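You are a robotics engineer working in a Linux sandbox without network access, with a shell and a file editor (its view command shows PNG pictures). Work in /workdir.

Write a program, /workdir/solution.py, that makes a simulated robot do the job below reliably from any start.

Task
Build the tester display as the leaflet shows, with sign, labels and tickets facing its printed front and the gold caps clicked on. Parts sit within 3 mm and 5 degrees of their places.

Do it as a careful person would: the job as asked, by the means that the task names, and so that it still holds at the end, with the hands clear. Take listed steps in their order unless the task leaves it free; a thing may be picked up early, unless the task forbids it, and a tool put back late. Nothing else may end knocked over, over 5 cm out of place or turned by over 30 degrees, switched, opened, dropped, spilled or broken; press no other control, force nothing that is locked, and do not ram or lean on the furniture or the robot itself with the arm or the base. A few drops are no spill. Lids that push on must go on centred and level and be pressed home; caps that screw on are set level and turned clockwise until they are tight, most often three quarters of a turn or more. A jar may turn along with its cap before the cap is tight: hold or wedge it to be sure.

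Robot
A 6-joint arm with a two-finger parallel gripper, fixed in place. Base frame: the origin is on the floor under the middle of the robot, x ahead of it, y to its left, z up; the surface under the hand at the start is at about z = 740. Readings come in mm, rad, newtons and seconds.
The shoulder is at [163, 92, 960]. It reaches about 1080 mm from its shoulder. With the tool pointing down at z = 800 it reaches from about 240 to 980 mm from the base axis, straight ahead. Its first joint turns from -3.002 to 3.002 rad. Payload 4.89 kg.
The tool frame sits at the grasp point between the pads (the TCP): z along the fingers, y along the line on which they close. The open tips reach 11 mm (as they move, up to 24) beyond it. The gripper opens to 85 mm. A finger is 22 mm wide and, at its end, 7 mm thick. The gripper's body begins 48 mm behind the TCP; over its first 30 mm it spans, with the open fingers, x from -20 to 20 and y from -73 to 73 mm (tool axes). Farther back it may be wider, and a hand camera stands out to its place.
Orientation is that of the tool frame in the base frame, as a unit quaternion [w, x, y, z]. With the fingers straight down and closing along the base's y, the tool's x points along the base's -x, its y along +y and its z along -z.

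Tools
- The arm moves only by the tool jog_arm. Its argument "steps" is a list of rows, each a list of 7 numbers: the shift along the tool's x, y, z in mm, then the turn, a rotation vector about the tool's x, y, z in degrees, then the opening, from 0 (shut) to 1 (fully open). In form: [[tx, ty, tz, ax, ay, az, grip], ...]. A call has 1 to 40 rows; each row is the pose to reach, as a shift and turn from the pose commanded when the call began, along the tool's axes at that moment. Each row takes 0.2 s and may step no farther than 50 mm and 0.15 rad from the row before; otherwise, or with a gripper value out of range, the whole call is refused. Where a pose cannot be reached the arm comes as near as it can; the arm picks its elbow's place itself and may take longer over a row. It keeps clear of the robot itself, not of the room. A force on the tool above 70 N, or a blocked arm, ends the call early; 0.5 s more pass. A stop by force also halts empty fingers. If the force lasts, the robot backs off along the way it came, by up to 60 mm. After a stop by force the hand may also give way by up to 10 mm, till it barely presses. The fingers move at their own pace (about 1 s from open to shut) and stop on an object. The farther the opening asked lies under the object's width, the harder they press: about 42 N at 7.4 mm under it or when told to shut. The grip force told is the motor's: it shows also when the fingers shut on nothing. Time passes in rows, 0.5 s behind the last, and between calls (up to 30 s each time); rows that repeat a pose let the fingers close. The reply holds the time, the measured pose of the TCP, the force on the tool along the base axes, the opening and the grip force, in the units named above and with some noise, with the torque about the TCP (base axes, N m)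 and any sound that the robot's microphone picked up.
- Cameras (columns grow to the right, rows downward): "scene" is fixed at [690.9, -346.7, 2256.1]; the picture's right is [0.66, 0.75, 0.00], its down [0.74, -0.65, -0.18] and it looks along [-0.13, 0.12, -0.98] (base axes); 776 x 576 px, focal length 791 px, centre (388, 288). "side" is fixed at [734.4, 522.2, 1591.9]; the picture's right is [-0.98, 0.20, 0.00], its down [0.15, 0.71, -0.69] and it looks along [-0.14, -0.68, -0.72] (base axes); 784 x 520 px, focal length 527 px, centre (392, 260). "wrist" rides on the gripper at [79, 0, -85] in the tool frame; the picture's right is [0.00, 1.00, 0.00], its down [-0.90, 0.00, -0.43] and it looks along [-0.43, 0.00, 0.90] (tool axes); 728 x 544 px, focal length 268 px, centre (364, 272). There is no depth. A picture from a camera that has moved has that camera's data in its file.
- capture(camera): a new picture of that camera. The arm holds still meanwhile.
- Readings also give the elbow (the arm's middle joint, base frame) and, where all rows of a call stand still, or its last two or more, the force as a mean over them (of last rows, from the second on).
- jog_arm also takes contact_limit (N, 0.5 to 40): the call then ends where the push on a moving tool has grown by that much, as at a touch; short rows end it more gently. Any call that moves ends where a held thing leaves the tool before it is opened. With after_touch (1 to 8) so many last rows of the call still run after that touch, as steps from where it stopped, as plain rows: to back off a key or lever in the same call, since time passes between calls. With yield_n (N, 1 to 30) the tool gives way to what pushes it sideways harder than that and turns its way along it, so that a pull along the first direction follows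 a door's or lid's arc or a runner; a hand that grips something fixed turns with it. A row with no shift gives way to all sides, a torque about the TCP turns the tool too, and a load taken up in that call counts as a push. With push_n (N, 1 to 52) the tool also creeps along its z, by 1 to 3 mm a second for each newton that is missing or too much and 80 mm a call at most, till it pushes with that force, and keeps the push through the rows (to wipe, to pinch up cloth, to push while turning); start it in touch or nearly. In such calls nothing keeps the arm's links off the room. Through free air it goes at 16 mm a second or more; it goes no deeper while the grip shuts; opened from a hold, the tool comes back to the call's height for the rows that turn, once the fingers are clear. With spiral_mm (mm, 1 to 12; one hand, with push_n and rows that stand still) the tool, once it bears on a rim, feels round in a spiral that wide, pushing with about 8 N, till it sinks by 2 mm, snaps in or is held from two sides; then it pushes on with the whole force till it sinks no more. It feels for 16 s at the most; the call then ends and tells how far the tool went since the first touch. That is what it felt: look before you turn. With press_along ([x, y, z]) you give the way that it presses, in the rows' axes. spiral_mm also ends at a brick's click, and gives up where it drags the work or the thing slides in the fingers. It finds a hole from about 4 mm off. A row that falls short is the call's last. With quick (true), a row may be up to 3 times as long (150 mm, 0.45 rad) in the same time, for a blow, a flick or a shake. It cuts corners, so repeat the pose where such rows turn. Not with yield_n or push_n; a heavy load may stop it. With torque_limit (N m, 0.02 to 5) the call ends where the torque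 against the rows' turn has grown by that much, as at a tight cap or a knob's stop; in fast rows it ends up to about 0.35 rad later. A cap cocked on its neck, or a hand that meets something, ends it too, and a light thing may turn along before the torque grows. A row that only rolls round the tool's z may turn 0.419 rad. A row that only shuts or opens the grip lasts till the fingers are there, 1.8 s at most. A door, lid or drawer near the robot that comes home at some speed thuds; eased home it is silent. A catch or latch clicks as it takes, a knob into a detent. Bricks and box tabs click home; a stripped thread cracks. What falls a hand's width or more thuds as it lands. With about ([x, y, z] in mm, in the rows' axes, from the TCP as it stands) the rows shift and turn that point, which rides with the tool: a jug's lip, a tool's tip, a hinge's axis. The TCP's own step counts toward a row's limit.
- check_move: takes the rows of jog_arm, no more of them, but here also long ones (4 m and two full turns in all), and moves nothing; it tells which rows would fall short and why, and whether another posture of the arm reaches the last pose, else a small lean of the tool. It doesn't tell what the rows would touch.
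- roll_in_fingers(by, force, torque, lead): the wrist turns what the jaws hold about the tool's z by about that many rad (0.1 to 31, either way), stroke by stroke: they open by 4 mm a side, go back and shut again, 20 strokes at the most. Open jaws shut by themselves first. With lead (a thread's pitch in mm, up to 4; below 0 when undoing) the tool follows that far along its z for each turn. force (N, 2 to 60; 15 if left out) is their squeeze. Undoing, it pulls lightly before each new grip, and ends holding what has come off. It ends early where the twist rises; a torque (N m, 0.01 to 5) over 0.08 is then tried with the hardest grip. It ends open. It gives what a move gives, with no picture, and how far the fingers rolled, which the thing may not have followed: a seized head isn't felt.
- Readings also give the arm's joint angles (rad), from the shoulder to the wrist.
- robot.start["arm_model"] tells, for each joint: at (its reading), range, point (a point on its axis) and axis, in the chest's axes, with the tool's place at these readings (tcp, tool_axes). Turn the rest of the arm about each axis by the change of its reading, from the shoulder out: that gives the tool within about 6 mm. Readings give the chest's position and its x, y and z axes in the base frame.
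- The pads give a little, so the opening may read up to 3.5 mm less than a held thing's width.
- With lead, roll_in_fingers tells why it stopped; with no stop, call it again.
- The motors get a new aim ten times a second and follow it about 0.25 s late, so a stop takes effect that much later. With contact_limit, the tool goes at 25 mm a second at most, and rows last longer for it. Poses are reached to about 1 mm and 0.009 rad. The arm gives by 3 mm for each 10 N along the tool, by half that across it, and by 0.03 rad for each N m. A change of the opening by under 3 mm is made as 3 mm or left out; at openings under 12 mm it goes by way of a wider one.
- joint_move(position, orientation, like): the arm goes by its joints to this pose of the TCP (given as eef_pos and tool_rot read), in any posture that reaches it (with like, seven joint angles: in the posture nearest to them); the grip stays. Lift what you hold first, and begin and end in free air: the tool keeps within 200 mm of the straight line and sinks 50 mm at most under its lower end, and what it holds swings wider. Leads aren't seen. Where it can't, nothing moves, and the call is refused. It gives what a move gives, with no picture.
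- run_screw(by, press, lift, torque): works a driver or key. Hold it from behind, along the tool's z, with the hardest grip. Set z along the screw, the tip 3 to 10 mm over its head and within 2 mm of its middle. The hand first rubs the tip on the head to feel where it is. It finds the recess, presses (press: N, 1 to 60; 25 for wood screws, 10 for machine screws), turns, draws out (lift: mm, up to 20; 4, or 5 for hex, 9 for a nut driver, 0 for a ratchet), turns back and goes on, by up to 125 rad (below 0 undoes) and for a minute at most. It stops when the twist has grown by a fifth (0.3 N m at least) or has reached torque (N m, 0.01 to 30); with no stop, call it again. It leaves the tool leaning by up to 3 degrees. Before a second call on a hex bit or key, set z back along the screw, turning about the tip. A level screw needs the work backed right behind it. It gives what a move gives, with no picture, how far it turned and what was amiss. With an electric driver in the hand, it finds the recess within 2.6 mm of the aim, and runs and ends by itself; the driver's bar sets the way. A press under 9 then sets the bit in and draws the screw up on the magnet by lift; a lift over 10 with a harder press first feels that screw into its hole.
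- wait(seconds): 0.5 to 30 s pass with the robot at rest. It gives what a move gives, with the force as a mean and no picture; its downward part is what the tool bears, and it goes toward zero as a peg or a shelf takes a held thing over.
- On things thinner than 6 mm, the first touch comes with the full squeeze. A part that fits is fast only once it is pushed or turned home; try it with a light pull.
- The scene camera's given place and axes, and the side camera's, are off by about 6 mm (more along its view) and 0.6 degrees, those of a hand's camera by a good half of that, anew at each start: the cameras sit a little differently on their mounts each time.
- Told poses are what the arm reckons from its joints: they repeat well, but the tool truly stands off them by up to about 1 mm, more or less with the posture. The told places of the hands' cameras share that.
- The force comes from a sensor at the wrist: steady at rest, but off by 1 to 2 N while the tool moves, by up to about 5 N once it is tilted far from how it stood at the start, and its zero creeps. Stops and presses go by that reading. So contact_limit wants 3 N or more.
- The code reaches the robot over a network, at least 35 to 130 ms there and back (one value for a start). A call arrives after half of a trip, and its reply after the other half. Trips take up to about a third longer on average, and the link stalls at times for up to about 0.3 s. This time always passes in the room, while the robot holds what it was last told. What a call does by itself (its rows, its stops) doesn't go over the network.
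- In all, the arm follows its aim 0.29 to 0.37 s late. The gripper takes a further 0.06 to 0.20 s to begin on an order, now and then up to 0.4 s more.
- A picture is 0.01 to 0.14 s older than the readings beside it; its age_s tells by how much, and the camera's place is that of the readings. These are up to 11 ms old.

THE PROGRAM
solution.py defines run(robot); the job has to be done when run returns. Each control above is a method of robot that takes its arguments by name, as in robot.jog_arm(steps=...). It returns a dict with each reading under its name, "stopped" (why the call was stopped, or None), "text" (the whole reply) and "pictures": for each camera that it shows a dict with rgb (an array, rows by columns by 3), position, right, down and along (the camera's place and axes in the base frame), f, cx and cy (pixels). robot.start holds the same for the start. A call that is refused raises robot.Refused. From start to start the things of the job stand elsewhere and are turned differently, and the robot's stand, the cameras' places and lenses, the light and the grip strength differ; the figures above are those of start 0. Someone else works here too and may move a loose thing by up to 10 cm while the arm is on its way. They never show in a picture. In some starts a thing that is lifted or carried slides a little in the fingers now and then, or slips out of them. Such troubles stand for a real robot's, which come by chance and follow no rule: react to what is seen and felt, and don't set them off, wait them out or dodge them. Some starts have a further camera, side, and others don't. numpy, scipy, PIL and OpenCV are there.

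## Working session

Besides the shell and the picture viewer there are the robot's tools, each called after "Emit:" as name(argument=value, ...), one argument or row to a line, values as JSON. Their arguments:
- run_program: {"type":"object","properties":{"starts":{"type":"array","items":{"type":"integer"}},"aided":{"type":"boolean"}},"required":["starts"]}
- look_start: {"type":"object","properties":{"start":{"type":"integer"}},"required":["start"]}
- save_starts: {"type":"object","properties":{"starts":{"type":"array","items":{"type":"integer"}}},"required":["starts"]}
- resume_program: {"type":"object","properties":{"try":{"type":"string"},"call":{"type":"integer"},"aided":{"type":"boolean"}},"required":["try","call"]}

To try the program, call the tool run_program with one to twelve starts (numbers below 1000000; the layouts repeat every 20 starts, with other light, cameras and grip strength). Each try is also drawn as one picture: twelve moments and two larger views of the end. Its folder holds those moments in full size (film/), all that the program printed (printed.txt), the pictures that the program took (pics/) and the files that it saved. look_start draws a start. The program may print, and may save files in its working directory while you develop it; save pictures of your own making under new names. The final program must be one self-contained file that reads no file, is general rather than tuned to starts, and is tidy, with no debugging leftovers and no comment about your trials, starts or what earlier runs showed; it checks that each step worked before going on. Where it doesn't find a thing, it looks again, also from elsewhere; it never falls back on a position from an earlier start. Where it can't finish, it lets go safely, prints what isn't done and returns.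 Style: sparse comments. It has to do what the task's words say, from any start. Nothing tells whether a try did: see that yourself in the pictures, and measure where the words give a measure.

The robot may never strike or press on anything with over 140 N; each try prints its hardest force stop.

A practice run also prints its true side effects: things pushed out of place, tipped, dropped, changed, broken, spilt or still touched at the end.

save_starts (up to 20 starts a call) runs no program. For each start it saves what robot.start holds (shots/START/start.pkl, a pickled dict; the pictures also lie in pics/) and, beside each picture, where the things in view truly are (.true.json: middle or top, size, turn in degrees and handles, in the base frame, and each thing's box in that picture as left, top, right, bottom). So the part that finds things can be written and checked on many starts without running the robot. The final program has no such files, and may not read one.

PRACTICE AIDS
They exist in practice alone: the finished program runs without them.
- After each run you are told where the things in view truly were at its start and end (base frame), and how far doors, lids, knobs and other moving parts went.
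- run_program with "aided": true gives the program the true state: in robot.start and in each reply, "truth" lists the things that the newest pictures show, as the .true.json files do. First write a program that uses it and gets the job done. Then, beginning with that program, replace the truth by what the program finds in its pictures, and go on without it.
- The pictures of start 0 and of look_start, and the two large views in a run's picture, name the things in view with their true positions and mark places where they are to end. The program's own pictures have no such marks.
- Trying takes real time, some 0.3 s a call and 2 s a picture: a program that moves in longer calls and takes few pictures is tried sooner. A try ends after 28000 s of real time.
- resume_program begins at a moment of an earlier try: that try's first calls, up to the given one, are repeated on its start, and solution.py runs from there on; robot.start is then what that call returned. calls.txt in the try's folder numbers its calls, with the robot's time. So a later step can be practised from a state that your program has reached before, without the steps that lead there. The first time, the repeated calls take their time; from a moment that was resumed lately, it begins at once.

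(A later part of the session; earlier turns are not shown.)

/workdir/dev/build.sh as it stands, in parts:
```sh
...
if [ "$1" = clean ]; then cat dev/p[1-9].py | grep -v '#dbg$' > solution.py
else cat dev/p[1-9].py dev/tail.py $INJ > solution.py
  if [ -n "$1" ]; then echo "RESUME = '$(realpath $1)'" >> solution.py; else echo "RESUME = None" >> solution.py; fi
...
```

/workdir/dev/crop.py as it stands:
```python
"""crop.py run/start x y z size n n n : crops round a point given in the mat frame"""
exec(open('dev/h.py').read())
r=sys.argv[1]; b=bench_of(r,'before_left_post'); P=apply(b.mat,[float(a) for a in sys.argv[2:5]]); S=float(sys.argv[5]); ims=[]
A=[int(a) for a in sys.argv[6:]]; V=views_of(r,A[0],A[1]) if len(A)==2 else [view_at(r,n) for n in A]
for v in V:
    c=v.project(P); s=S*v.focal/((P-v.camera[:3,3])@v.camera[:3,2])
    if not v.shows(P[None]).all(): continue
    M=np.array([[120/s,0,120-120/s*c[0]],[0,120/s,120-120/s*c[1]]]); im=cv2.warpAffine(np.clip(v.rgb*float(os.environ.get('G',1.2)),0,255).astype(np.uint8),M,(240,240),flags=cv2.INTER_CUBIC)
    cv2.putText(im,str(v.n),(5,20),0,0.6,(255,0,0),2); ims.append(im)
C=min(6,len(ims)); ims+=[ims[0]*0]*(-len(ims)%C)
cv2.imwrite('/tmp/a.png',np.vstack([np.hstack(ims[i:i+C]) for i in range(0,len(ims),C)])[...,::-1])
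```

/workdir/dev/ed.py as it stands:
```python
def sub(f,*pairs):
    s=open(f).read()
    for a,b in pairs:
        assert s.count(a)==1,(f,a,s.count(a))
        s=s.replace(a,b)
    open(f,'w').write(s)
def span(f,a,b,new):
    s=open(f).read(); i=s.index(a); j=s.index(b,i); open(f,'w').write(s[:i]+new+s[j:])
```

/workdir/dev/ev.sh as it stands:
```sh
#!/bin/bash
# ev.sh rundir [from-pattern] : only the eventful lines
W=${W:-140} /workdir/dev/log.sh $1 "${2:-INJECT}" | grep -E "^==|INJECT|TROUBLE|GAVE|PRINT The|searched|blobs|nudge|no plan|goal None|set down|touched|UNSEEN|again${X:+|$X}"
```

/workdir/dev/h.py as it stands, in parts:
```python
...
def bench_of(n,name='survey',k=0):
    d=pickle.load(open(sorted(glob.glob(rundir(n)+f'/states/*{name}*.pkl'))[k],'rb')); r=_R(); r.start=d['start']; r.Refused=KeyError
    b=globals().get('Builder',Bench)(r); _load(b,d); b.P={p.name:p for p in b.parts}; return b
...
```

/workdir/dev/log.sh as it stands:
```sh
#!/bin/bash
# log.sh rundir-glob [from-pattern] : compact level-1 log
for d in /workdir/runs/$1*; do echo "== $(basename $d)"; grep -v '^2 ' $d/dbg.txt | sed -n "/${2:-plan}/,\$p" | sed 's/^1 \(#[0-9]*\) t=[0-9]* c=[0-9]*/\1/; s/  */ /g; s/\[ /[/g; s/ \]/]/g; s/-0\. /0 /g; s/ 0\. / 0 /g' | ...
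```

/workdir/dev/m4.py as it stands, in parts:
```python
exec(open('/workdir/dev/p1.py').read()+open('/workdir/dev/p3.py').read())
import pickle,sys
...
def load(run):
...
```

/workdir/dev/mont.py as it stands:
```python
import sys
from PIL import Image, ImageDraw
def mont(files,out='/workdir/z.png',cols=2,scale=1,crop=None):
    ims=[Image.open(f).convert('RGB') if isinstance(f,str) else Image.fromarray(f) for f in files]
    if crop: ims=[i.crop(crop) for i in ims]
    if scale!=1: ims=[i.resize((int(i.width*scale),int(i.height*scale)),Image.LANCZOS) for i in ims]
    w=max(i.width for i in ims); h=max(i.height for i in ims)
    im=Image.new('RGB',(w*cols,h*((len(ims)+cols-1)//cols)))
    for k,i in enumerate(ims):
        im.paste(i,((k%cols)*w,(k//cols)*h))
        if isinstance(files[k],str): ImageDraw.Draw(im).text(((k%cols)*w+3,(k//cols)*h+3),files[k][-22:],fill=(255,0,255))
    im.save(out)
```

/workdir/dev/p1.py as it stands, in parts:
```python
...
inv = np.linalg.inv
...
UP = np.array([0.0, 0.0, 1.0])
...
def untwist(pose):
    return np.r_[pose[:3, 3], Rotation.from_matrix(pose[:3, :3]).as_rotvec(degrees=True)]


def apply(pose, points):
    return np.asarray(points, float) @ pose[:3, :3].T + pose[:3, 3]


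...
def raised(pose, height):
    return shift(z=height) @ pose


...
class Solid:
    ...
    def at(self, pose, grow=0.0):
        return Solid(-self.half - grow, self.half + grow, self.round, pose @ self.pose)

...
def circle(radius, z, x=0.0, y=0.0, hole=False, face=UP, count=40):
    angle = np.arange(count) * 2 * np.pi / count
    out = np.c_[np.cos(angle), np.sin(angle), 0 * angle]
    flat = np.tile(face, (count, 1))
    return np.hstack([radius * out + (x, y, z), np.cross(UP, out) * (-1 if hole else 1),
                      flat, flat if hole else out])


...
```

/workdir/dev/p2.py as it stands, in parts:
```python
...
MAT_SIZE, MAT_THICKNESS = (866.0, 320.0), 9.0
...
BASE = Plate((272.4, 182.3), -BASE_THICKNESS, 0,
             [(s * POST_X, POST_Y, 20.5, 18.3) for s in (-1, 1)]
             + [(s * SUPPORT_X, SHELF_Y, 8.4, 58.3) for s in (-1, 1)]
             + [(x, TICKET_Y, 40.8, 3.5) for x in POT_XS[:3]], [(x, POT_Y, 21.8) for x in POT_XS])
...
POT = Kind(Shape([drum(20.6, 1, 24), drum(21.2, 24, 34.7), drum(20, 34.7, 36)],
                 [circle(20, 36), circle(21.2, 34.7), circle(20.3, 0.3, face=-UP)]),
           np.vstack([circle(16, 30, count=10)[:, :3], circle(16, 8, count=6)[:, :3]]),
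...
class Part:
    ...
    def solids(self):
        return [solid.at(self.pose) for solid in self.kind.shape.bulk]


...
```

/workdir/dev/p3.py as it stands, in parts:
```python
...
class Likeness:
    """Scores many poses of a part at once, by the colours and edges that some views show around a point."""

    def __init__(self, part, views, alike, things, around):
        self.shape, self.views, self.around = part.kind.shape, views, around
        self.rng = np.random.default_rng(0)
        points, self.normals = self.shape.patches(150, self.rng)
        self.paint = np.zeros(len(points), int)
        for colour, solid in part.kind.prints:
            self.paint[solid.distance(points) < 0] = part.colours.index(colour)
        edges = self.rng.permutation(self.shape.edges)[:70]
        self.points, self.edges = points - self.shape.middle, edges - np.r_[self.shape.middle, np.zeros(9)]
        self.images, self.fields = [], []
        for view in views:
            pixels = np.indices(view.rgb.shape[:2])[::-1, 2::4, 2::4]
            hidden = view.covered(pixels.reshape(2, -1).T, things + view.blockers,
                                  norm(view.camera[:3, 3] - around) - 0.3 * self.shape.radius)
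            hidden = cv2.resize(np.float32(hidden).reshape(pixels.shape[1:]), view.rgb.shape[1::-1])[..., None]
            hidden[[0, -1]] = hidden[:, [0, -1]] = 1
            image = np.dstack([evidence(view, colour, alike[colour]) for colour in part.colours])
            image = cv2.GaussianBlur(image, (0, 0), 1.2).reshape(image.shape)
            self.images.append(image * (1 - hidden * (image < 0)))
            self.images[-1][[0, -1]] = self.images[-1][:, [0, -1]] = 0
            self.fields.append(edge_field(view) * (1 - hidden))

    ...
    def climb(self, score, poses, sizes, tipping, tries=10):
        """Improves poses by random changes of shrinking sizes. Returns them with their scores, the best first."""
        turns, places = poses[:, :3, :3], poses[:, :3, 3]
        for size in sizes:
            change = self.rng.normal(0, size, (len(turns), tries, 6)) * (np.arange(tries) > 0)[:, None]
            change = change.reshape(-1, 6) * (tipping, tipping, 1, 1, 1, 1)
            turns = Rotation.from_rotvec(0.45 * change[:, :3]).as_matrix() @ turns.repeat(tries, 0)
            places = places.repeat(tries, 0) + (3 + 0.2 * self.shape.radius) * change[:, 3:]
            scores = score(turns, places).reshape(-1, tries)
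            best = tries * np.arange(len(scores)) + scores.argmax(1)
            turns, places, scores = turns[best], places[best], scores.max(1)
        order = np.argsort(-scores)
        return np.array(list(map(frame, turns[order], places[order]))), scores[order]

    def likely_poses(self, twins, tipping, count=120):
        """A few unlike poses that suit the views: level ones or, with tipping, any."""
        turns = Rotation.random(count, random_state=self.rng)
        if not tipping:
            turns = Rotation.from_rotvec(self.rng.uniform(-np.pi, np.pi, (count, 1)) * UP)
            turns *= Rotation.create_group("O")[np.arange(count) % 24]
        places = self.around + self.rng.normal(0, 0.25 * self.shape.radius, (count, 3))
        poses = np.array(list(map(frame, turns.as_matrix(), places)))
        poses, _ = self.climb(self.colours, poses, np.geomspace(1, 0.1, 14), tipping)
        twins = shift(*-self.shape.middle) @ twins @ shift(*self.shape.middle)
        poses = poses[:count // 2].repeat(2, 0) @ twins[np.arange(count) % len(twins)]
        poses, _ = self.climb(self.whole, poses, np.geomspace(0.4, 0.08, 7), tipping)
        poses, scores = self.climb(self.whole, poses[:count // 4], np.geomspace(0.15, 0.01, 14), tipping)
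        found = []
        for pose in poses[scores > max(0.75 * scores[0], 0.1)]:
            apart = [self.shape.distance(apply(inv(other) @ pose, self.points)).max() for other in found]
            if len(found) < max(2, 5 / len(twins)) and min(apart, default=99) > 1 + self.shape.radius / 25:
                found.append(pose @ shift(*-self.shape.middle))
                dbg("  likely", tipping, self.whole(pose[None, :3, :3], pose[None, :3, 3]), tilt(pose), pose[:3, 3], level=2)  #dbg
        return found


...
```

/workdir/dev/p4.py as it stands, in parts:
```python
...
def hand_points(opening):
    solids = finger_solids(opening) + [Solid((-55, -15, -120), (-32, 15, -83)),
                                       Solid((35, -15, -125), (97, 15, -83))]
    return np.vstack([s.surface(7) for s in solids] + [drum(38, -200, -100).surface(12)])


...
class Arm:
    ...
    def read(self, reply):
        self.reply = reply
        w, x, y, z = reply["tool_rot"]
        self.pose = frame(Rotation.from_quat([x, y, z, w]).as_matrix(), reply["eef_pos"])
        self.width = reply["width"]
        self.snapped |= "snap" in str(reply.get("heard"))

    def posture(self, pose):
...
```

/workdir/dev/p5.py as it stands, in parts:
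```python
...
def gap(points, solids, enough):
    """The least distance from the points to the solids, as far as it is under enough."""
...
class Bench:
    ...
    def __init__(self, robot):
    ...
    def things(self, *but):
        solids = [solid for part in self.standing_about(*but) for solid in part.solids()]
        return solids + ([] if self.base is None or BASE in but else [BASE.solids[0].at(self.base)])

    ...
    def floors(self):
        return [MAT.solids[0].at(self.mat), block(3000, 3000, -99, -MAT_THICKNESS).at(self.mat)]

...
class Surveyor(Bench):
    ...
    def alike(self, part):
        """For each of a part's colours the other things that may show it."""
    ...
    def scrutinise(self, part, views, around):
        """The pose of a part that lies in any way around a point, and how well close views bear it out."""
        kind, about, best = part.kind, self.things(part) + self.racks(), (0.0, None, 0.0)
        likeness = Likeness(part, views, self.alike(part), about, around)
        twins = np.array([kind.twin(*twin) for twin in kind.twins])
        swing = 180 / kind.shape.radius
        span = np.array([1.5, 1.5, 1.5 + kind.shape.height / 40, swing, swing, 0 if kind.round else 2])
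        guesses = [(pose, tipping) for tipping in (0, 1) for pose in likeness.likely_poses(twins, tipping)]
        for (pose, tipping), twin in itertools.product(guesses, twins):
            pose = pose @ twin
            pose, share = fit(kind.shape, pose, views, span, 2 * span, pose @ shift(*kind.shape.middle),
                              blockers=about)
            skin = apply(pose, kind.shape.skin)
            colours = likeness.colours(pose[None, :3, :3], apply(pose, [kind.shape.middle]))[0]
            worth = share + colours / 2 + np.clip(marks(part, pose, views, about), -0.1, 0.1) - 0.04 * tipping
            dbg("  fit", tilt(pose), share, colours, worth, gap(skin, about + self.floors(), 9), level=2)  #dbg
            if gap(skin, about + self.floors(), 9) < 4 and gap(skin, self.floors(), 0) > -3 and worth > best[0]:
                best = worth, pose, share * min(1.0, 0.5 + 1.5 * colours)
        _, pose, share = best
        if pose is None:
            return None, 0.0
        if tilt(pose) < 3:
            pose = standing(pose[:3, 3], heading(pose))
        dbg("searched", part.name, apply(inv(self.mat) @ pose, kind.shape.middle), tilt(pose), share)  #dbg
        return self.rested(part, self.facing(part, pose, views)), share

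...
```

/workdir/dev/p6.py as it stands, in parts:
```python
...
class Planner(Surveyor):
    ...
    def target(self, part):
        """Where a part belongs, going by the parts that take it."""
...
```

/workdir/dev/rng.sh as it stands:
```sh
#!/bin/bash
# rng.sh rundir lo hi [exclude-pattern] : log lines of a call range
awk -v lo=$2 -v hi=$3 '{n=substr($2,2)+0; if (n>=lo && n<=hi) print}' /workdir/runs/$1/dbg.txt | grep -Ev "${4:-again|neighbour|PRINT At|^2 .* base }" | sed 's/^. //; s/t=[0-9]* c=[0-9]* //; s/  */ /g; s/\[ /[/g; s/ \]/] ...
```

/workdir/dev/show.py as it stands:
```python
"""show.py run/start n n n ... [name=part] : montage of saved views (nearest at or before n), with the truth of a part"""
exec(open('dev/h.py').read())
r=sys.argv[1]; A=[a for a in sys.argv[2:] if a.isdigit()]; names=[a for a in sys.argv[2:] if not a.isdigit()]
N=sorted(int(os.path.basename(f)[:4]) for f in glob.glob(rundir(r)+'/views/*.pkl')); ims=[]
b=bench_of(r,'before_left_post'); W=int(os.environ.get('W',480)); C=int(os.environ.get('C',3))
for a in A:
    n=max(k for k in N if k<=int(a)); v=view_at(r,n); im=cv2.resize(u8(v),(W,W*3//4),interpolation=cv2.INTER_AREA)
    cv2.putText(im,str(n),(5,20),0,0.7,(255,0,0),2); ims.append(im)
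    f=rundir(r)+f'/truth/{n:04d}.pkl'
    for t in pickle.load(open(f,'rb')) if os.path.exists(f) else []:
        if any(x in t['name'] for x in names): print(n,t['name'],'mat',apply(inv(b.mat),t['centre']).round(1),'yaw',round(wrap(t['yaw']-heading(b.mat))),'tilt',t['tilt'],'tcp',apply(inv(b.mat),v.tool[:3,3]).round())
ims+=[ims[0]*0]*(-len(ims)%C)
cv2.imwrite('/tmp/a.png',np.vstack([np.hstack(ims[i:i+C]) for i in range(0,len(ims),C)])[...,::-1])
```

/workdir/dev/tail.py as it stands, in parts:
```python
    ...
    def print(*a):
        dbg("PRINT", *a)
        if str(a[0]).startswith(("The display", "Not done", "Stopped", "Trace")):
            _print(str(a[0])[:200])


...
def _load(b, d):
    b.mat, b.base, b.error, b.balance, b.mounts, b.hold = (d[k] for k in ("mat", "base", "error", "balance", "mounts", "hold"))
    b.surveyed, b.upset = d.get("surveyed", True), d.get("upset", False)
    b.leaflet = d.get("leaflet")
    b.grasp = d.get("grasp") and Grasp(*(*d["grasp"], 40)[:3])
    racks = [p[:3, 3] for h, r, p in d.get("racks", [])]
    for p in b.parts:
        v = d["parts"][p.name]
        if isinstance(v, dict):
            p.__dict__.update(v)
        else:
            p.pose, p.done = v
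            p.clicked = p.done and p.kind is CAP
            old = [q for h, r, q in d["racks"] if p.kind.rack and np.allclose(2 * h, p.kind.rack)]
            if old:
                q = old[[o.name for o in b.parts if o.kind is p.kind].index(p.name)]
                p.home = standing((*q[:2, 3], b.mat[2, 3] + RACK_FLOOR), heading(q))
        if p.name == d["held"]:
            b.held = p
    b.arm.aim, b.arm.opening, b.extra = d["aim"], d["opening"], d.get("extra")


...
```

```bash
cd /workdir; dev/ev.sh 020_start119 | grep -v "again steel" | head -60 | cut -c1-135
```

```text
== 020_start119
#42 INJECTED left post [-401.12 3.55 242.29 -120.41 123.55 10.31]
#42 TROUBLE a move stopped (injected drop)
#59 blobs [[0.73 [-80. 87. 44.]]]
#83 blobs [[0.00 [-65. 85. 43.]]]
#93 searched left post [42.55 79.7 35.46] 89.81 0.94
#224 INJECTED right cap [-246.6 -95.67 60.79 -179.16 15.69 0.1]
#224 TROUBLE a move stopped (injected drop)
#241 blobs [[1.27 [-16. 58. 36.]] [0.31 [-293. 103. 31.]] [0.08 [-209. 102. 31.]] [0.01 [-355. 100. 33.]]]
#251 searched right cap [-16.11 58.4 26.94] 179.55 0.75
#252 plan right cap width 24.80 slants 59.55 30.13 yaw 119.21 goal None [-170. -94. 12. 79. -49. -44.] 58.77
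#257 touched -1.22 True 0.66 [-2.20 0.80 0.40]
#264 set down 0.20
#277 searched right cap [-171. -95.38 12.02] 89.60 0.66
#278 plan right cap width 24.80 slants 44.60 45.00 yaw -0.00 goal None [-180. -100. 0 0. 0 -90.] 15.86
#290 set down 0.21
#318 blobs [[1.49 [-180. -101. 11.]] [0.60 [-279. 103. 30.]] [0.03 [-383. 120. 23.]]]
#366 TROUBLE the right cap isn't where it was
#382 blobs [[1.00 [-252. -84. 12.]] [0.59 [-293. 104. 29.]]]
#418 PRINT The right cap hasn't clicked.
#602 no plan blue pot 1
#602 plan blue pot width 42 slants 0.00 0.00 yaw -70.00 goal None [360. 60. 0 0 0 -0.] 5.64
#616 set down -1.01
#626 searched blue pot [360.14 59.73 17.83] 0.00 0.87
#777 INJECTED brown ticket [223.75 -125.47 76.19 127.14 -127.27 -0.07]
#777 TROUBLE a move stopped (injected drop)
#794 blobs [[0.61 [198. -96. 7.]]]
#802 searched brown ticket [199.58 -95.64 1.05] 90.07 0.94
#803 no plan brown ticket 1
#803 plan brown ticket width 40 slants 0.00 0.00 yaw 0.00 goal None [-20. -86. 1. 90. 0 -0.] 44.38
#808 touched -0.46 True 1.89 [0.10 0.00 1.20]
#815 set down -0.78
#827 searched brown ticket [-19.9 -100.8 1.41] 90.52 0.91
#836 touched 0.08 True 1.63 [-0.10 0.80 1.40]
#1086 TROUBLE the brown ticket doesn't go in
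#1087 no plan brown ticket 62
 self.survey_again()
 File "solution.py", line 1373, in survey_again
```

```bash
cd /workdir; export OMP_NUM_THREADS=1 OPENBLAS_NUM_THREADS=1; python3 dev/crop.py 20/115 426 -10 18 45 426 436; python3 dev/show.py 20/115 436 "green cream" >/tmp/o.txt; cat /tmp/o.txt;  python3 dev/crop.py 20/115 426 -10 18 45 426 436; dev/rng.sh 020_start115 425 436 "again|jog|travel"; cat dev/find_t.py
```

```text
436 green cream pot mat [429.   -7.9  20.6] yaw -153 tilt 89 tcp [420. -25. 119.]
#425 base [0.36 0.16 -0.52 0 0. -0.02] 0.97
#425 located green pot [425.38 -9.08 -0.04 0 0 0.] 0.49
#425 lettering -58.53 -59.03 4.94 2.71 0.21
#425 blobs [[0.64 [427. -8. 17.]] [0.28 [-368. 196. -2.]] [0.01 [370. 295. 23.]]]
#436 likely 0 [0.73] 0.00 [260.05 -572.86 764.7]
#436 likely 0 [0.72] 0.00 [257.62 -569.43 768.58]
#436 likely 0 [0.71] 0.00 [255.22 -572.81 767.85]
#436 likely 1 [0.85] 29.31 [256.55 -572.58 768.28]
#436 likely 1 [0.79] 24.76 [257.57 -570.94 767.71]
#436 likely 1 [0.79] 26.97 [256.8 -573.16 769.01]
#436 fit 4.61 0.21 0.88 0.75 -4.45
#436 fit 174.26 0.24 0.54 0.51 -2.80
#436 fit 4.31 0.24 0.85 0.74 -0.55
#436 fit 172.09 0.23 0.63 0.54 -2.46
#436 fit 9.85 0.25 0.75 0.73 0.44
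#436 fit 172.14 0.27 0.73 0.64 0.17
#436 fit 30.96 0.30 0.89 0.77 -3.56
#436 fit 150.80 0.32 0.62 0.59 -3.14
#436 fit 26.22 0.30 0.82 0.77 -4.46
#436 fit 144.39 0.31 0.58 0.56 -4.46
#436 fit 30.76 0.34 0.86 0.83 -4.33
#436 fit 148.79 0.34 0.58 0.59 -4.39
#436 searched green pot [425.64 -10.46 17.91] 4.31 0.24
#436 lettering -25.92 -25.92 1.61 1.26 0.21
"""find_t.py [set|r:n ...] : replay close searches"""
exec(open('dev/h.py').read())
LEVEL=int(os.environ.get('L',0)); rows=[]
SETS=json.load(open('dev/sets.json'))
args=[c for a in sys.argv[1:] for c in SETS.get(a,a).split()]
def one(arg):
    r,n=arg.split(':'); n=int(n); f=glob.glob(rundir(r)+f'/states/{n:04d}_searched*')[0]; name=os.path.basename(f)[14:-4].replace('_',' ')
    b=bench_of(r,f'{n:04d}_searched'); p=b.P[name]; p.pose=None
    close=views_of(r,n-14,n)[-b.extra.get('close',5):]; m=b.extra['middle'].copy()
    if p.kind is SIGN and r.startswith('19'): m[2]=min(m[2],b.mat[2,3]+35)
    t=time.time(); pose,sh=b.scrutinise(p,close,m); out=f'{arg} {name} {len(close)}v {time.time()-t:.0f}s share {sh:.2f}'
    if pose is None: return out,None
    tf=rundir(r)+f'/truth/{n:04d}.pkl'; out+=f' tilt {tilt(pose):.0f}'
    T=[t for t in pickle.load(open(tf,'rb')) if t['name']==tname(p)] if os.path.exists(tf) else []
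    if T:
        mid=apply(pose,(0,0,p.kind.shape.height/2)); t=min(T,key=lambda t:norm(mid-t['centre'])); out+=f" true {t['tilt']} err {(mid-t['centre']).round(1)}"
    else: out+=f' at {apply(inv(b.mat)@pose,p.kind.shape.middle).round()}'
    ims=[]
    for v in (close*2)[:int(os.environ.get('NV',2))]:
        S=int(min(200,p.kind.shape.radius*1.35*268/norm(v.camera[:3,3]-m)+6)); ims.append(cv2.resize(overlay(v,p.kind.shape,pose,S,max(1,110//S)),(190,190),interpolation=cv2.INTER_AREA))
    im=np.hstack(ims); cv2.putText(im,arg,(3,14),0,.5,(255,255,0),1)
    return out,im
if __name__=='__main__':
    import multiprocessing as mp
    res=mp.Pool(2).map(one,args,1) if len(args)>1 and not LEVEL else map(one,args)
    for out,im in res:
        print(out)
        if im is not None: rows.append(im)
    C=max(1,8//int(os.environ.get('NV',2)))
    if rows:
        rows+=[rows[0]*0]*(-len(rows)%C); cv2.imwrite('/tmp/a.png',np.vstack([np.hstack(rows[i:i+C]) for i in range(0,len(rows),C)])[...,::-1])
```

View /tmp/a.png

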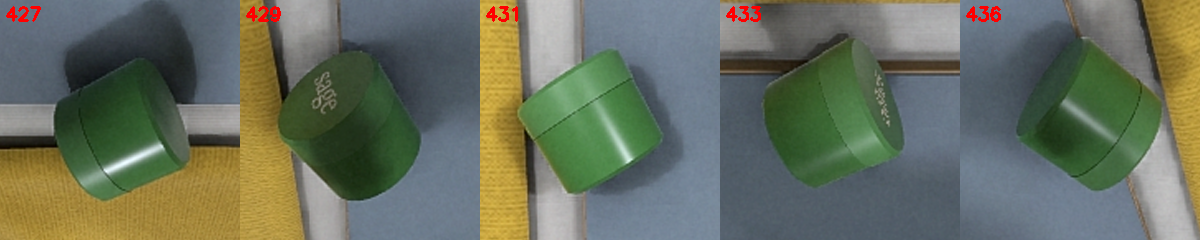

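```bash
cd /workdir; export OMP_NUM_THREADS=1 OPENBLAS_NUM_THREADS=1; N=30 dev/rng.sh 020_start119 827 852 "again|jog|travel|likely|fit|base"; python3 dev/show.py 20/119 823 831 840 900 1000 1100 "brown name"; dev/rng.sh 020_start119 852 1090 "again|jog|travel|likely|fit|base|descent"
```

```text
#827 searched brown ticket [-19.9 -100.8 1.41] 90.52 0.91
#827 marks brown ticket 0.09 0.00
#828 plan brown ticket width 40 slants 30.00 60.00 yaw 0.00 goal 0 [26. -13. 18. 0 0 -0.] 23.70
#832 hover [-0.02 0 -0.55 0 0.2 0.] 0.97
#832 marks brown ticket 0.14 0.00
#836 touched 0.08 True 1.63 [-0.10 0.80 1.40]
#838 gripped 39.90 [0.50 1.00 1.30] [0.25 -0.67 -0.26 0.27 0.14 0.04]
#841 in hand [0.25 -0.11 0.06 -0.07 -0.37 -0.04] [0.81 0.73 0.75 -0.08 -0.10 -0.12 -0.15] 39.90
#846 descent [0.00 0.00] 7.48 [-2.30 0.40 -0.60] None
#849 descent [0.80 0.00] 7.08 [-2.40 -1.10 -1.60] None
#852 descent [0.40 0.69] 7.90 [-1.90 -0.40 -0.90] None
823 brown name ticket mat [ -19.8 -100.4    0.6] yaw -1 tilt 90 tcp [-20. -36.  98.]
827 brown name ticket mat [ -19.8 -100.4    0.6] yaw -1 tilt 90 tcp [ -26. -116.  100.]
832 brown name ticket mat [ -19.8 -100.4    0.6] yaw -1 tilt 90 tcp [-20. -91.  45.]
871 brown name ticket mat [ 25.5 -14.1  58.6] yaw 1 tilt 0 tcp [ 26. -38.  69.]
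960 brown name ticket mat [ 26.2 -13.4  58.6] yaw 0 tilt 0 tcp [ 26. -38.  69.]
1099 brown name ticket mat [ 27.6 -53.    0.6] yaw -3 tilt 90 tcp [-330.  -31.  318.]
#871 in hand [0.29 -0.05 0.02 -0.04 -0.31 -0.02] [0.83 0.78 0.77 -0.08 -0.10 -0.12 -0.15] 39.90
#922 push 5.32 [-1.80 -0.10 -0.60]
#928 push 5.19 [-1.40 0.00 -0.20]
#960 in hand [0.36 -0.06 0.08 -0.04 -0.36 -0.02] [0.84 0.84 0.80 -0.08 -0.10 -0.12 -0.15] 39.90
#1086 TROUBLE the brown ticket doesn't go in
#1086 PRINT At the brown ticket: the brown ticket doesn't go in.
#1087 no plan brown ticket 62
```

View /tmp/a.png

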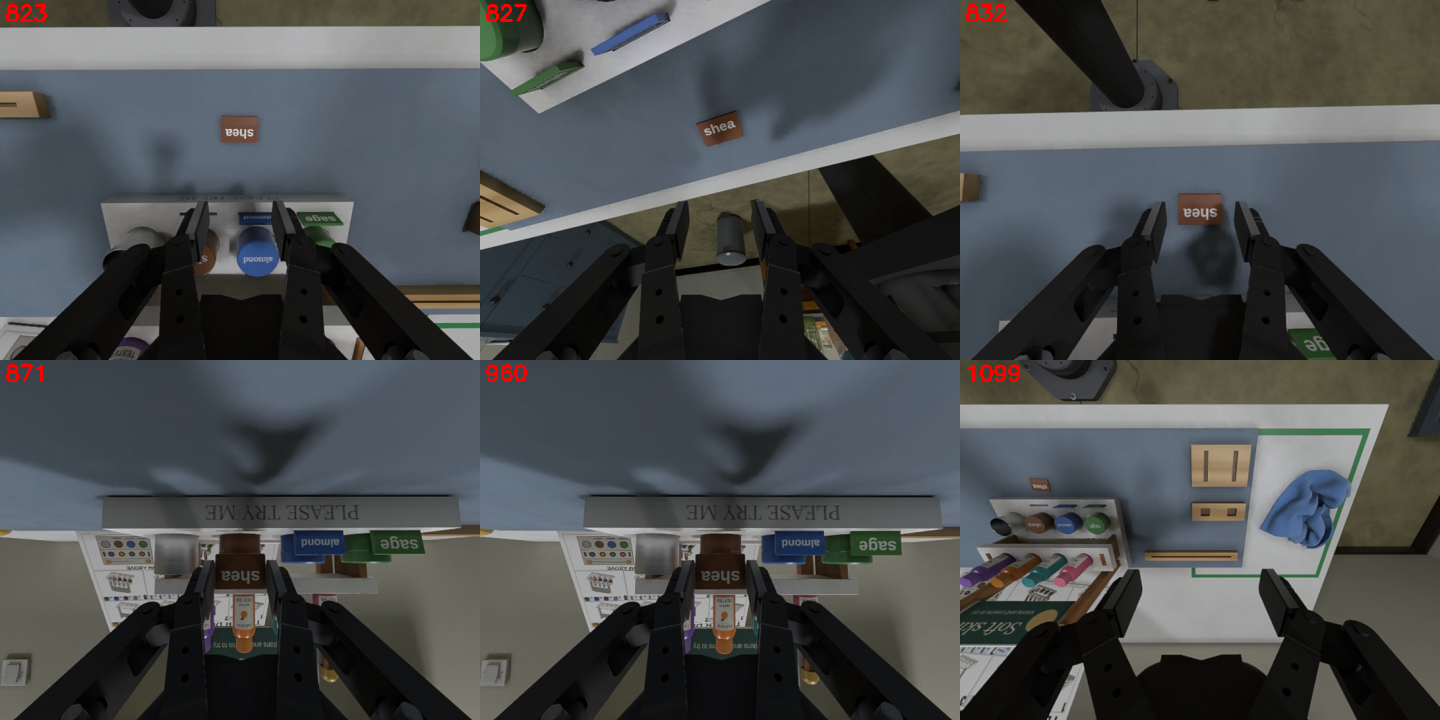

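```bash
cd /workdir; export OMP_NUM_THREADS=1 OPENBLAS_NUM_THREADS=1; N=200 dev/rng.sh 020_start119 841 1090 "again|jog|travel|likely|fit|base|in hand" | grep -E "descent|push" | sed 's/None//; s/descent//; s/\.00//g' | cut -d' ' -f2- | awk '{printf "%s | ", $0; if (NR%4==0) print ""}' | head -12; echo; N=14 W=200 dev/rng.sh 020_start119 841 849 "xx"
cat > /tmp/x.py <<'E'
exec(open('dev/h.py').read())
b=bench_of('20/119','inspected_brown_ticket'); p=b.P['brown ticket']; T=b.target(p)
print(untwist(inv(b.hold)))
for h in (8,6,4,0):
    tool=raised(T@inv(b.hold),h); H=apply(tool,hand_points(40)); po=b.arm.posture(tool)
    print(h,'base',gap(H,[BASE.solids[0].at(b.base)],9),'floor',gap(H,b.floors(),99),'things',gap(H,b.things(p,BASE),20),'balls',gap(po.balls,b.floors(),199)-52,po.stretch,po.swing,po.roll)
E
python3 /tmp/x.py; grep -A9 "^#846" runs/020_start119/texts.txt | cut -c1-200
```

```text
 [0 0] 7.48 [-2.30 0.40 -0.60]  |  [0.80 0] 7.08 [-2.40 -1.10 -1.60]  |  [0.40 0.69] 7.90 [-1.90 -0.40 -0.90]  |  [-0.40 0.69] 5.82 [-2.10 -0.20 -0.80]  | 
 [-0.80 0] 11.17 [-2.20 0.10 -1.30]  |  [-0.40 -0.69] 11.08 [-2.20 -0.60 -0.30]  |  [0.40 -0.69] 11.10 [-1.70 -0.30 -1.10]  |  [0 0] 7.25 [-3 -0.20 -0.90]  | 
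 [0.80 0] 7.90 [-2.40 0 0]  |  [0.40 0.69] 8.20 [-2.40 0.20 0.30]  |  [-0.40 0.69] 8.09 [-3.10 -0.40 0]  |  [-0.80 0] 8.01 [-3 -0.30 -1.20]  | 
 [-0.40 -0.69] 8 [-2.50 0.40 -0.90]  |  [0.40 -0.69] 8 [-2.30 0.10 -0.60]  |  [1.60 0] 7.90 [-3.20 -0.30 -0.60]  |  [1.29 0.94] 7.60 [-1.80 -0.50 -0.70]  | 
 [0.49 1.52] 5.30 [-3 0.20 -0.70]  | push 5.32 [-1.80 -0.10 -0.60] |  [-0.49 1.52] 5.21 [-1.40 -0.90 -0.80]  | push 5.19 [-1.40 0 -0.20] | 
 [-1.29 0.94] 7.52 [-1.70 0.10 -1]  |  [-1.60 0] 8.94 [-2.80 -0.60 -0.20]  |  [-1.29 -0.94] 7.84 [-2.20 -0.50 -0.80]  |  [-0.49 -1.52] 8.12 [-2.60 -0.40 -1]  | 
 [0.49 -1.52] 8.24 [-1.70 -0.40 -0.60]  |  [1.29 -0.94] 7.70 [-2.30 -0.80 -0.50]  |  [0 0] 7.42 [-2.60 0.90 -0.20]  |  [0.80 0] 8.20 [-2.40 0.40 0]  | 
 [0.40 0.69] 7.22 [-2.20 -0.40 -1]  |  [-0.40 0.69] 5.66 [-2.80 0.30 -0.50]  |  [-0.80 0] 7.99 [-2.40 -0.50 -0.50]  |  [-0.40 -0.69] 10.22 [-2.80 -0.80 -0.90]  | 
 [0.40 -0.69] 8.10 [-2.70 -0.30 -0.50]  |  [1.60 0] 8.62 [-2.20 -0.40 0.10]  |  [1.29 0.94] 6.88 [-1.50 0.40 -1.30]  |  [0.49 1.52] 8.30 [-2 0.40 -0.50]  | 
 [-0.49 1.52] 5.81 [-2.50 -0.30 -1]  |  [-1.29 0.94] 7.89 [-3.20 -0.10 -0.50]  |  [-1.60 0] 10.52 [-1.50 -0.20 -1.20]  |  [-1.29 -0.94] 11.09 [-2 0 -1]  | 
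 [-0.49 -1.52] 11.29 [-3 -0.30 -0.30]  |  [0.49 -1.52] 11.29 [-2.80 0 -0.50]  |  [1.29 -0.94] 10.76 [-1.50 -0.40 -0.40]  |  [2.50 0] 11.10 [-2.90 -1 -0.40]  | 
 [2.17 1.25] 11.06 [-1.90 -0.60 -0.30]  |  [1.25 2.17] 11.19 [-2.70 -0.50 -0.50]  |  [0 2.50] 11.16 [-1.80 -0.10 0.10]  |  [-1.25 2.17] 10.53 [-2.80 0.20 -1.70]  | 

#841 in hand [0.25 -0.11 0.06 -0.07 -0.37 -0.04] [0.81 0.73 0.75 -0.08 -0.10 -0.12 -0.15] 39.90
#841 base [-0.17 -1.91 0.07 0 0 0.2] 0.86
#842 jog 1 {} [-0.29 -0.43 0.02 -0.3 -0.18 0.07] [-2.20 -0.60 -1.20] 39.90 16.90 None 
#843 jog 3 {'contact_limit': 4} [-0.58 0.7 0.19 -0.22 -0.14 0.05] [-2.70 -0.50 -0.70] 39.90 16.80 None 
#844 jog 1 {} [-0.67 0.7 0.14 -0.3 -0.18 0.07] [-2.50 -0.50 -0.70] 39.90 16.70 None 
#845 jog 1 {} [0.35 0.03 0.63 -0.22 -0.14 0.05] [-2.60 0.10 -0.70] 39.90 16.40 None 
#846 jog 12 {'contact_limit': 4} [0.1 -0.39 -0.17 -0.22 -0.14 0.05] [-2.30 0.40 -0.60] 39.90 16.50 stopped in row 6: the force on the tool changed by as much as was asked; the commanded pos 
#846 descent [0.00 0.00] 7.48 [-2.30 0.40 -0.60] None
#847 jog 1 {} [0.79 -0.25 0.07 -0.19 -0.05 0.03] [-1.90 -0.30 -1.70] 39.90 16.70 None 
#848 jog 1 {} [-0.32 0.09 -0.49 0.42 0.19 0.03] [-2.40 -0.30 -1.30] 39.90 17.00 None 
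#849 jog 12 {'contact_limit': 4} [-0.44 0.56 0.75 0.22 -0.19 0.13] [-2.40 -1.10 -1.60] 39.90 17.30 stopped in row 6: the force on the tool changed by as much as was asked; the commanded pos 
#849 descent [0.80 0.00] 7.08 [-2.40 -1.10 -1.60] None
[ -0.09 -22.91  24.08 -91.03  91.04  52.2 ]
8 base 3.2247642322544756 floor 8.73187091674209 things 12.49726081185563 balls 27.655915057329153 0.4097275786702553 -27.626200180768752 8.945031690193808
6 base 1.2247642322544756 floor 6.731870916742089 things 12.228323574748954 balls 25.655915057329153 0.41063183799888614 -27.626200180768752 8.945031690193808
4 base -0.7752357677455244 floor 4.731870916742089 things 12.209594570901052 balls 23.655915057329153 0.411548670880461 -27.626200180768752 8.945031690193808
0 base -4.002532819943156 floor 0.7318709167420892 things 12.207285856826623 balls 19.655915057329153 0.413419721545873 -27.626200180768752 8.945031690193808
#846 time: 1616.5
eef_pos: [591.7, -197.1, 799.2]
tool_rot: [0.462, 0.33, 0.802, -0.187]
force: [-2.3, 0.4, -0.6]
moment: [-0.18, -0.18, 0.13]
width: 39.9
grip_force: 16.5
joint angles: [-0.485, 0.892, 0.0, 2.304, 4.22, 1.82, 0.154]
elbow: [355.8, -147.9, 1227.0]
joints allow a turn about the tool's z of: [2.793, -3.142]
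```

```bash
cd /workdir; export OMP_NUM_THREADS=1 OPENBLAS_NUM_THREADS=1; rm -rf dev/old4; mkdir dev/old4; cp dev/p[1-6].py dev/old4
python3 - <<'E'
exec(open('/workdir/dev/ed.py').read())
sub('dev/p3.py',
('''    def __init__(self, part, views, alike, things, around):
        self.shape, self.views, self.around = part.kind.shape, views, around''','''    def __init__(self, part, views, alike, things, around, floor):
        self.shape, self.views, self.around, self.floor = part.kind.shape, views, around, floor'''),
('''            scores = score(turns, places).reshape(-1, tries)''','''            places[:, 2] = np.maximum(places[:, 2], self.floor - (turns[:, 2] @ self.points.T).min(1))
            scores = score(turns, places).reshape(-1, tries)'''),
('''        poses = np.array(list(map(frame, turns.as_matrix(), places)))
        poses, _ = self.climb(self.colours, poses, np.geomspace(1, 0.1, 14), tipping)
''','''        fresh = np.array(list(map(frame, turns.as_matrix(), places)))
        poses, _ = self.climb(self.colours, fresh, np.geomspace(1, 0.1, 14), tipping)
        fresh[:, :3, 3] = poses[0, :3, 3]
'''),
('''        poses, _ = self.climb(self.whole, poses, np.geomspace(0.4, 0.08, 7), tipping)''','''        poses, _ = self.climb(self.whole, np.vstack([poses, fresh]), np.geomspace(0.4, 0.08, 7), tipping)'''))
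sub('dev/p5.py',
('''        likeness = Likeness(part, views, self.alike(part), about, around)''','''        inside = np.abs(apply(inv(self.mat), around)[:2]) < np.array(MAT_SIZE) / 2 - kind.shape.radius
        floor = self.mat[2, 3] - 0.5 - MAT_THICKNESS * (not inside.all())
        likeness = Likeness(part, views, self.alike(part), about, around, floor)'''),
('''for pose in likeness.likely_poses(twins, tipping)]
''','''for pose in likeness.likely_poses(twins, tipping)]
        guesses += [] if part.pose is None else [(part.pose, 0)]
'''))
sub('dev/p2.py',("[circle(20, 36), circle(21.2, 34.7), circle(20.3, 0.3, face=-UP)]","[circle(20, 36), circle(21.2, 34.7), circle(21.2, 24, face=-UP), circle(20.3, 0.3, face=-UP)]"))
E
ls runs/020_*/states | grep -E "searched|:" | tr '\n' ' ' | sed 's/_searched//g; s/.pkl//g' | cut -c1-1500
```

```text
runs/020_start107/states: 0196_left_support runs/020_start110/states: 0090_right_post 0349_teal_tester 0377_teal_tester 0558_steel_cup 0567_steel_cup 0578_steel_cup 0587_steel_cup runs/020_start112/states: 0146_left_cap 0187_left_cap 0198_left_cap 0209_left_cap 0220_left_cap 0521_left_cap 0532_left_cap 0543_left_cap 0567_left_cap 0578_left_cap 0589_left_cap 0600_left_cap 0627_left_cap 0638_left_cap 0649_left_cap 0673_left_cap 0684_left_cap 0695_left_cap 0722_left_cap 0733_left_cap 0744_left_cap 0768_left_cap 0779_left_cap 0790_left_cap 0817_left_cap 0828_left_cap 0839_left_cap 0863_left_cap 0874_left_cap 0885_left_cap 0896_left_cap 1014_pink_tester 1051_pink_tester runs/020_start113/states: 0123_sign 0153_sign 0220_left_cap 0231_left_cap 0242_left_cap 0253_left_cap 0477_purple_tester 0486_blue_pot 0513_purple_tester 0697_blue_ticket runs/020_start115/states: 0223_right_support 0288_shelf 0436_green_pot 0446_green_pot 0455_green_pot 0464_green_pot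 0489_green_pot 0499_green_pot 0508_green_pot 0517_green_pot 0545_green_pot 0555_green_pot 0564_green_pot 0573_green_pot 0596_green_pot 0606_green_pot 0615_green_pot 0624_green_pot 0652_green_pot 0662_green_pot 0671_green_pot 0680_green_pot 0705_green_pot 0715_green_pot 0724_green_pot 0733_green_pot 0761_green_pot 0771_green_pot 0780_green_pot 0789_green_pot 0814_green_pot 0824_green_pot 0833_green_pot 0842_green_pot runs/020_start119/states: 0069_left_post 0093_left_post 0251_right_cap 0277_right_cap 0302_right_cap 0328_right_cap 033
```

```bash
cd /workdir; export OMP_NUM_THREADS=1 OPENBLAS_NUM_THREADS=1
python3 - <<'E'
import json
S=json.load(open('dev/sets.json'))
S['new']="20/107:196 20/110:90 20/110:349 20/110:377 20/110:558 20/110:587 20/112:146 20/112:187 20/112:220 20/112:1014 20/113:123 20/113:153 20/113:220 20/113:477 20/113:486 20/113:697 20/115:223 20/115:288 20/115:436 20/115:761 20/119:93 20/119:251 20/119:277 20/119:302 20/119:328 20/119:802"
json.dump(S,open('dev/sets.json','w'))
E
time python3 dev/find_t.py new; dev/ev.sh 020_start110 | grep -v "again steel"| cut -c1-120 | head -24;  dev/ev.sh 020_start113 | grep -v "again steel"| cut -c1-120 | head -40
```

```text
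== 020_start110
#63 INJECTED right post [-399.66 2.76 242.04 -121.72 -121.98 -10.77]
#63 TROUBLE a move stopped (injected drop)
#80 again sign 0.68
#80 blobs [[0.72 [-286. 35. 23.]]]
#90 searched right post [-284.31 34.79 109.54] 0.00 0.68
#225 plan right support width 8 slants 15.03 15.09 yaw -0.01 goal None [112. 87. 8. 0 0 0.] 1.09
#322 INJECTED teal tester [201.02 116.82 111.24 -140.62 101.89 12.51]
#322 TROUBLE a move stopped (injected drop)
#339 blobs [[1.05 [29. -8. 43.]]]
#349 searched teal tester [27.87 -7.45 40.63] 89.70 0.75
#350 plan teal tester width 30 slants 44.70 45.00 yaw 30.00 goal None [40. -100. 0 0 0 -60.] 15.40
#364 set down 1.89
#377 searched teal tester [40.27 -100.6 43.84] 0.00 0.77
#533 INJECTED steel cup [287.73 24.22 83.04 -122.23 121.96 10.62]
#533 TROUBLE a move stopped (injected drop)
#550 blobs [[1.07 [287. -13. 27.]] [0.78 [116. -94. 3.]] [0.58 [26. 115. 42.]] [0.28 [-415. -77. 13.]]]
#558 searched steel cup [276.12 -19.72 22.01] 179.15 0.39
#578 searched steel cup [0.68 105.13 20.59] 91.03 0.57
#587 searched steel cup [276.12 -19.86 22.39] 178.77 0.45
#710 PRINT The display is built.
== 020_start113
#96 INJECTED sign [-305.12 130.79 119.16 177.17 0.55 -0.08]
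#96 TROUBLE a move stopped (injected drop)
#113 blobs [[1.24 [-269. 132. 28.]] [0.10 [-378. -160. 17.]] [0.02 [-58. -162. 13.]] [0.01 [253. -163. 17.]]]
#123 searched sign [-288.52 142.62 14.68] 116.89 0.78
#124 no plan sign 1
#124 plan sign width 58 slants 34.91 22.50 yaw -0.00 goal None [63. 7. 28. -69. 69. -69.] 26.45
#143 set down -1.07
#153 searched sign [105. 7.64 27.48] 89.30 0.69
#165 plan sign width 3 slants 0.00 0.00 yaw 269.88 goal None [-6. 139. 156. 0 0. 0.] 1.00
#194 TROUBLE the left cap isn't where it was
#210 blobs [[0.91 [-179. -32. 11.]] [0.60 [-283. 110. 28.]] [0.03 [-338. 0 30.]] [0.02 [-330. -85. 18.]]]
#452 INJECTED purple tester [264.87 119.89 111.66 -146.74 94.03 12.98]
#452 TROUBLE a move stopped (injected drop)
#469 blobs [[0.89 [250. 123. 19.]]]
#477 searched purple tester [259.31 122.94 14.55] 89.48 0.73
#477 blobs [[1.49 [338. 194. 9.]]]
#486 searched blue pot [337.68 193.53 8.91] 0.00 0.81
#487 plan purple tester width 30 slants 54.48 35.00 yaw -60.00 goal None [100. -100. 0 0. 0 30.] 14.60
#503 set down 0.55
#513 searched purple tester [100.71 -100.28 43.96] 0.00 0.69
#672 INJECTED blue ticket [374.82 -121.4 76.16 -127.65 126.85 0.17]
#672 TROUBLE a move stopped (injected drop)
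#689 blobs [[1.14 [70. -33. 15.]]]
#697 searched blue ticket [70.48 -31.51 12.97] 29.87 0.88
#841 PRINT The display is built.multiprocessing.pool.RemoteTraceback: 
"""
Traceback (most recent call last):
  File "/workdir/dev/find_t.py", line 8, in one
    b=bench_of(r,f'{n:04d}_searched'); p=b.P[name]; p.pose=None
  File "<string>", line 21, in bench_of
  File "<string>", line 2344, in _load
KeyError: 'left cap'
"""

The above exception was the direct cause of the following exception:

Traceback (most recent call last):
  File "/workdir/dev/find_t.py", line 25, in <module>
    res=mp.Pool(2).map(one,args,1) if len(args)>1 and not LEVEL else map(one,args)
        ~~~~~~~~~~~~~~^^^^^^^^^^^^
KeyError: 'left cap'

real	1m26.347s
user	2m44.752s
sys	0m5.054s
```

View /tmp/a.png

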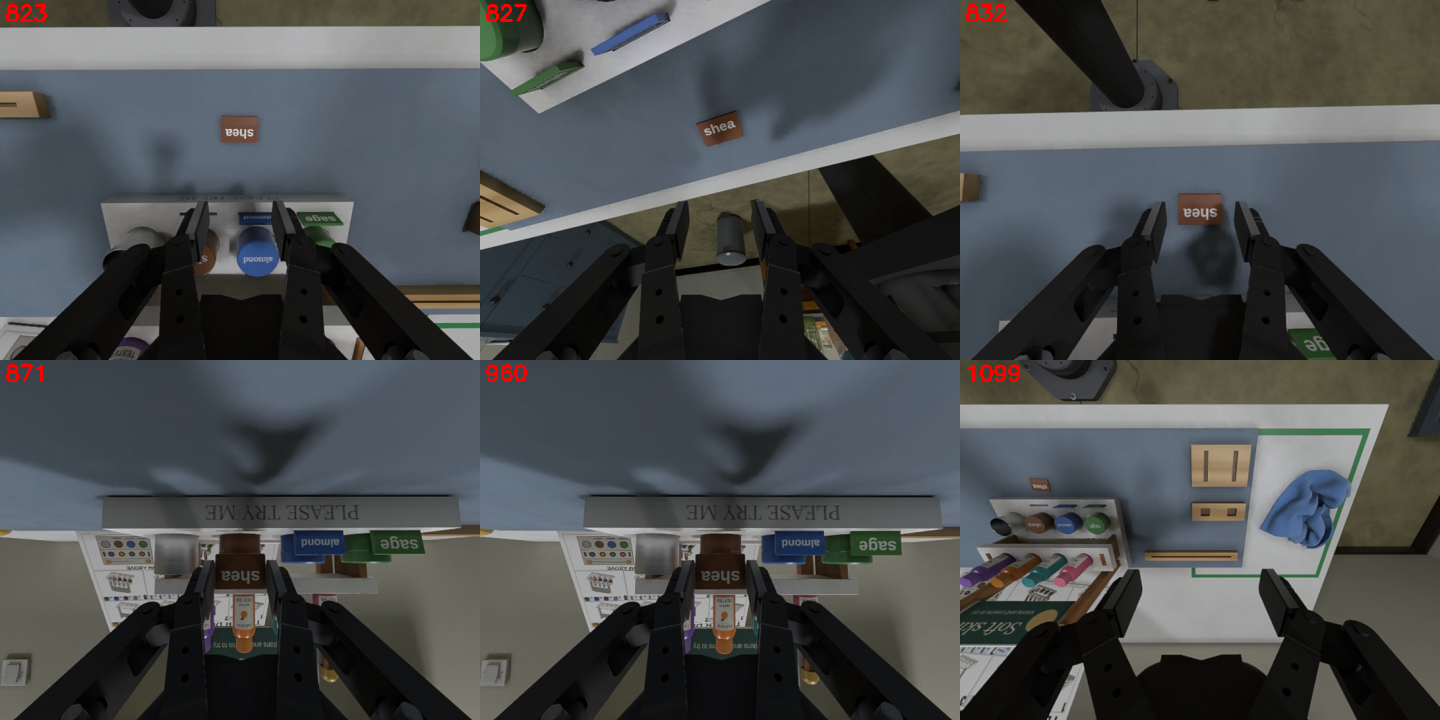

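```bash
cd /workdir; export OMP_NUM_THREADS=1 OPENBLAS_NUM_THREADS=1
python3 - <<'E'
exec(open('/workdir/dev/ed.py').read())
sub('dev/tail.py',('''    for p in b.parts:
        v = d["parts"][p.name]''','''    b.parts = [p for p in b.parts if p.name in d["parts"]]
    for p in b.parts:
        v = d["parts"][p.name]'''))
E
time python3 dev/find_t.py new
```

```text
20/107:196 left support 5v 6s share 0.88 tilt 86 true 87 err [ 1.5 -0.   0.5]
20/110:90 right post 5v 13s share 0.69 tilt 0 true 0 err [0.2 0.6 0.9]
20/110:349 teal tester 5v 8s share 0.76 tilt 90 true 90 err [-0.4  0.5  0.7]
20/110:377 teal tester 5v 7s share 0.77 tilt 0 true 0 err [-0.   1.6  0.2]
20/110:558 steel cup 4v 8s share 0.40 tilt 179 at [276. -20.  23.]
20/110:587 steel cup 4v 9s share 0.48 tilt 179 at [276. -20.  23.]
20/112:146 left cap 5v 5s share 0.83 tilt 0 at [-283.  -90.   12.]
20/112:187 left cap 5v 5s share 0.81 tilt 0 at [-282.  -90.   12.]
20/112:220 left cap 5v 5s share 0.80 tilt 0 at [-282.  -90.   12.]
20/112:1014 pink tester 4v 7s share 0.70 tilt 0 true 0 err [1.2 0.5 0.6]
20/113:123 sign 5v 12s share 0.78 tilt 117 true 116 err [-0.5  0.  -1.7]
20/113:153 sign 4v 12s share 0.70 tilt 89 true 90 err [-0.1  0.1  2. ]
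20/113:220 left cap 5v 5s share 0.72 tilt 5 at [-179.  -31.   12.]
20/113:477 purple tester 4v 7s share 0.74 tilt 89 true 90 err [-0.6  0.5  0.1]
20/113:486 blue pot 4v 5s share 0.78 tilt 0 true 0 err [-0.6  0.2  0.1]
20/113:697 blue ticket 4v 5s share 0.87 tilt 30 true 29 err [-0.1  0.2  2.1]
20/115:223 right support 5v 7s share 0.89 tilt 90 true 90 err [-0.4  1.1  0.4]
20/115:288 shelf 5v 9s share 1.00 tilt 0 true 0 err [-0.5 -0.1  0.2]
20/115:436 green pot 5v 8s share 0.24 tilt 8 true 89 err [ 0.4  4.  -2.6]
20/115:761 green pot 5v 8s share 0.27 tilt 11 true 89 err [-0.6  0.5 -0.3]
20/119:93 left post 5v 14s share 0.94 tilt 90 true 90 err [-0.7 -0.4  0.4]
20/119:251 right cap 5v 5s share 0.76 tilt 179 at [-16.  58.  27.]
20/119:277 right cap 5v 5s share 0.66 tilt 90 at [-171.  -95.   12.]
20/119:302 right cap 5v 5s share 0.78 tilt 0 at [-180. -100.   12.]
20/119:328 right cap 5v 4s share 0.80 tilt 0 at [-180. -101.   12.]
20/119:802 brown ticket 4v 5s share 0.94 tilt 90 true 90 err [-0.7 -0.6  0.9]
real	1m35.811s
user	3m1.364s
sys	0m5.896s
```

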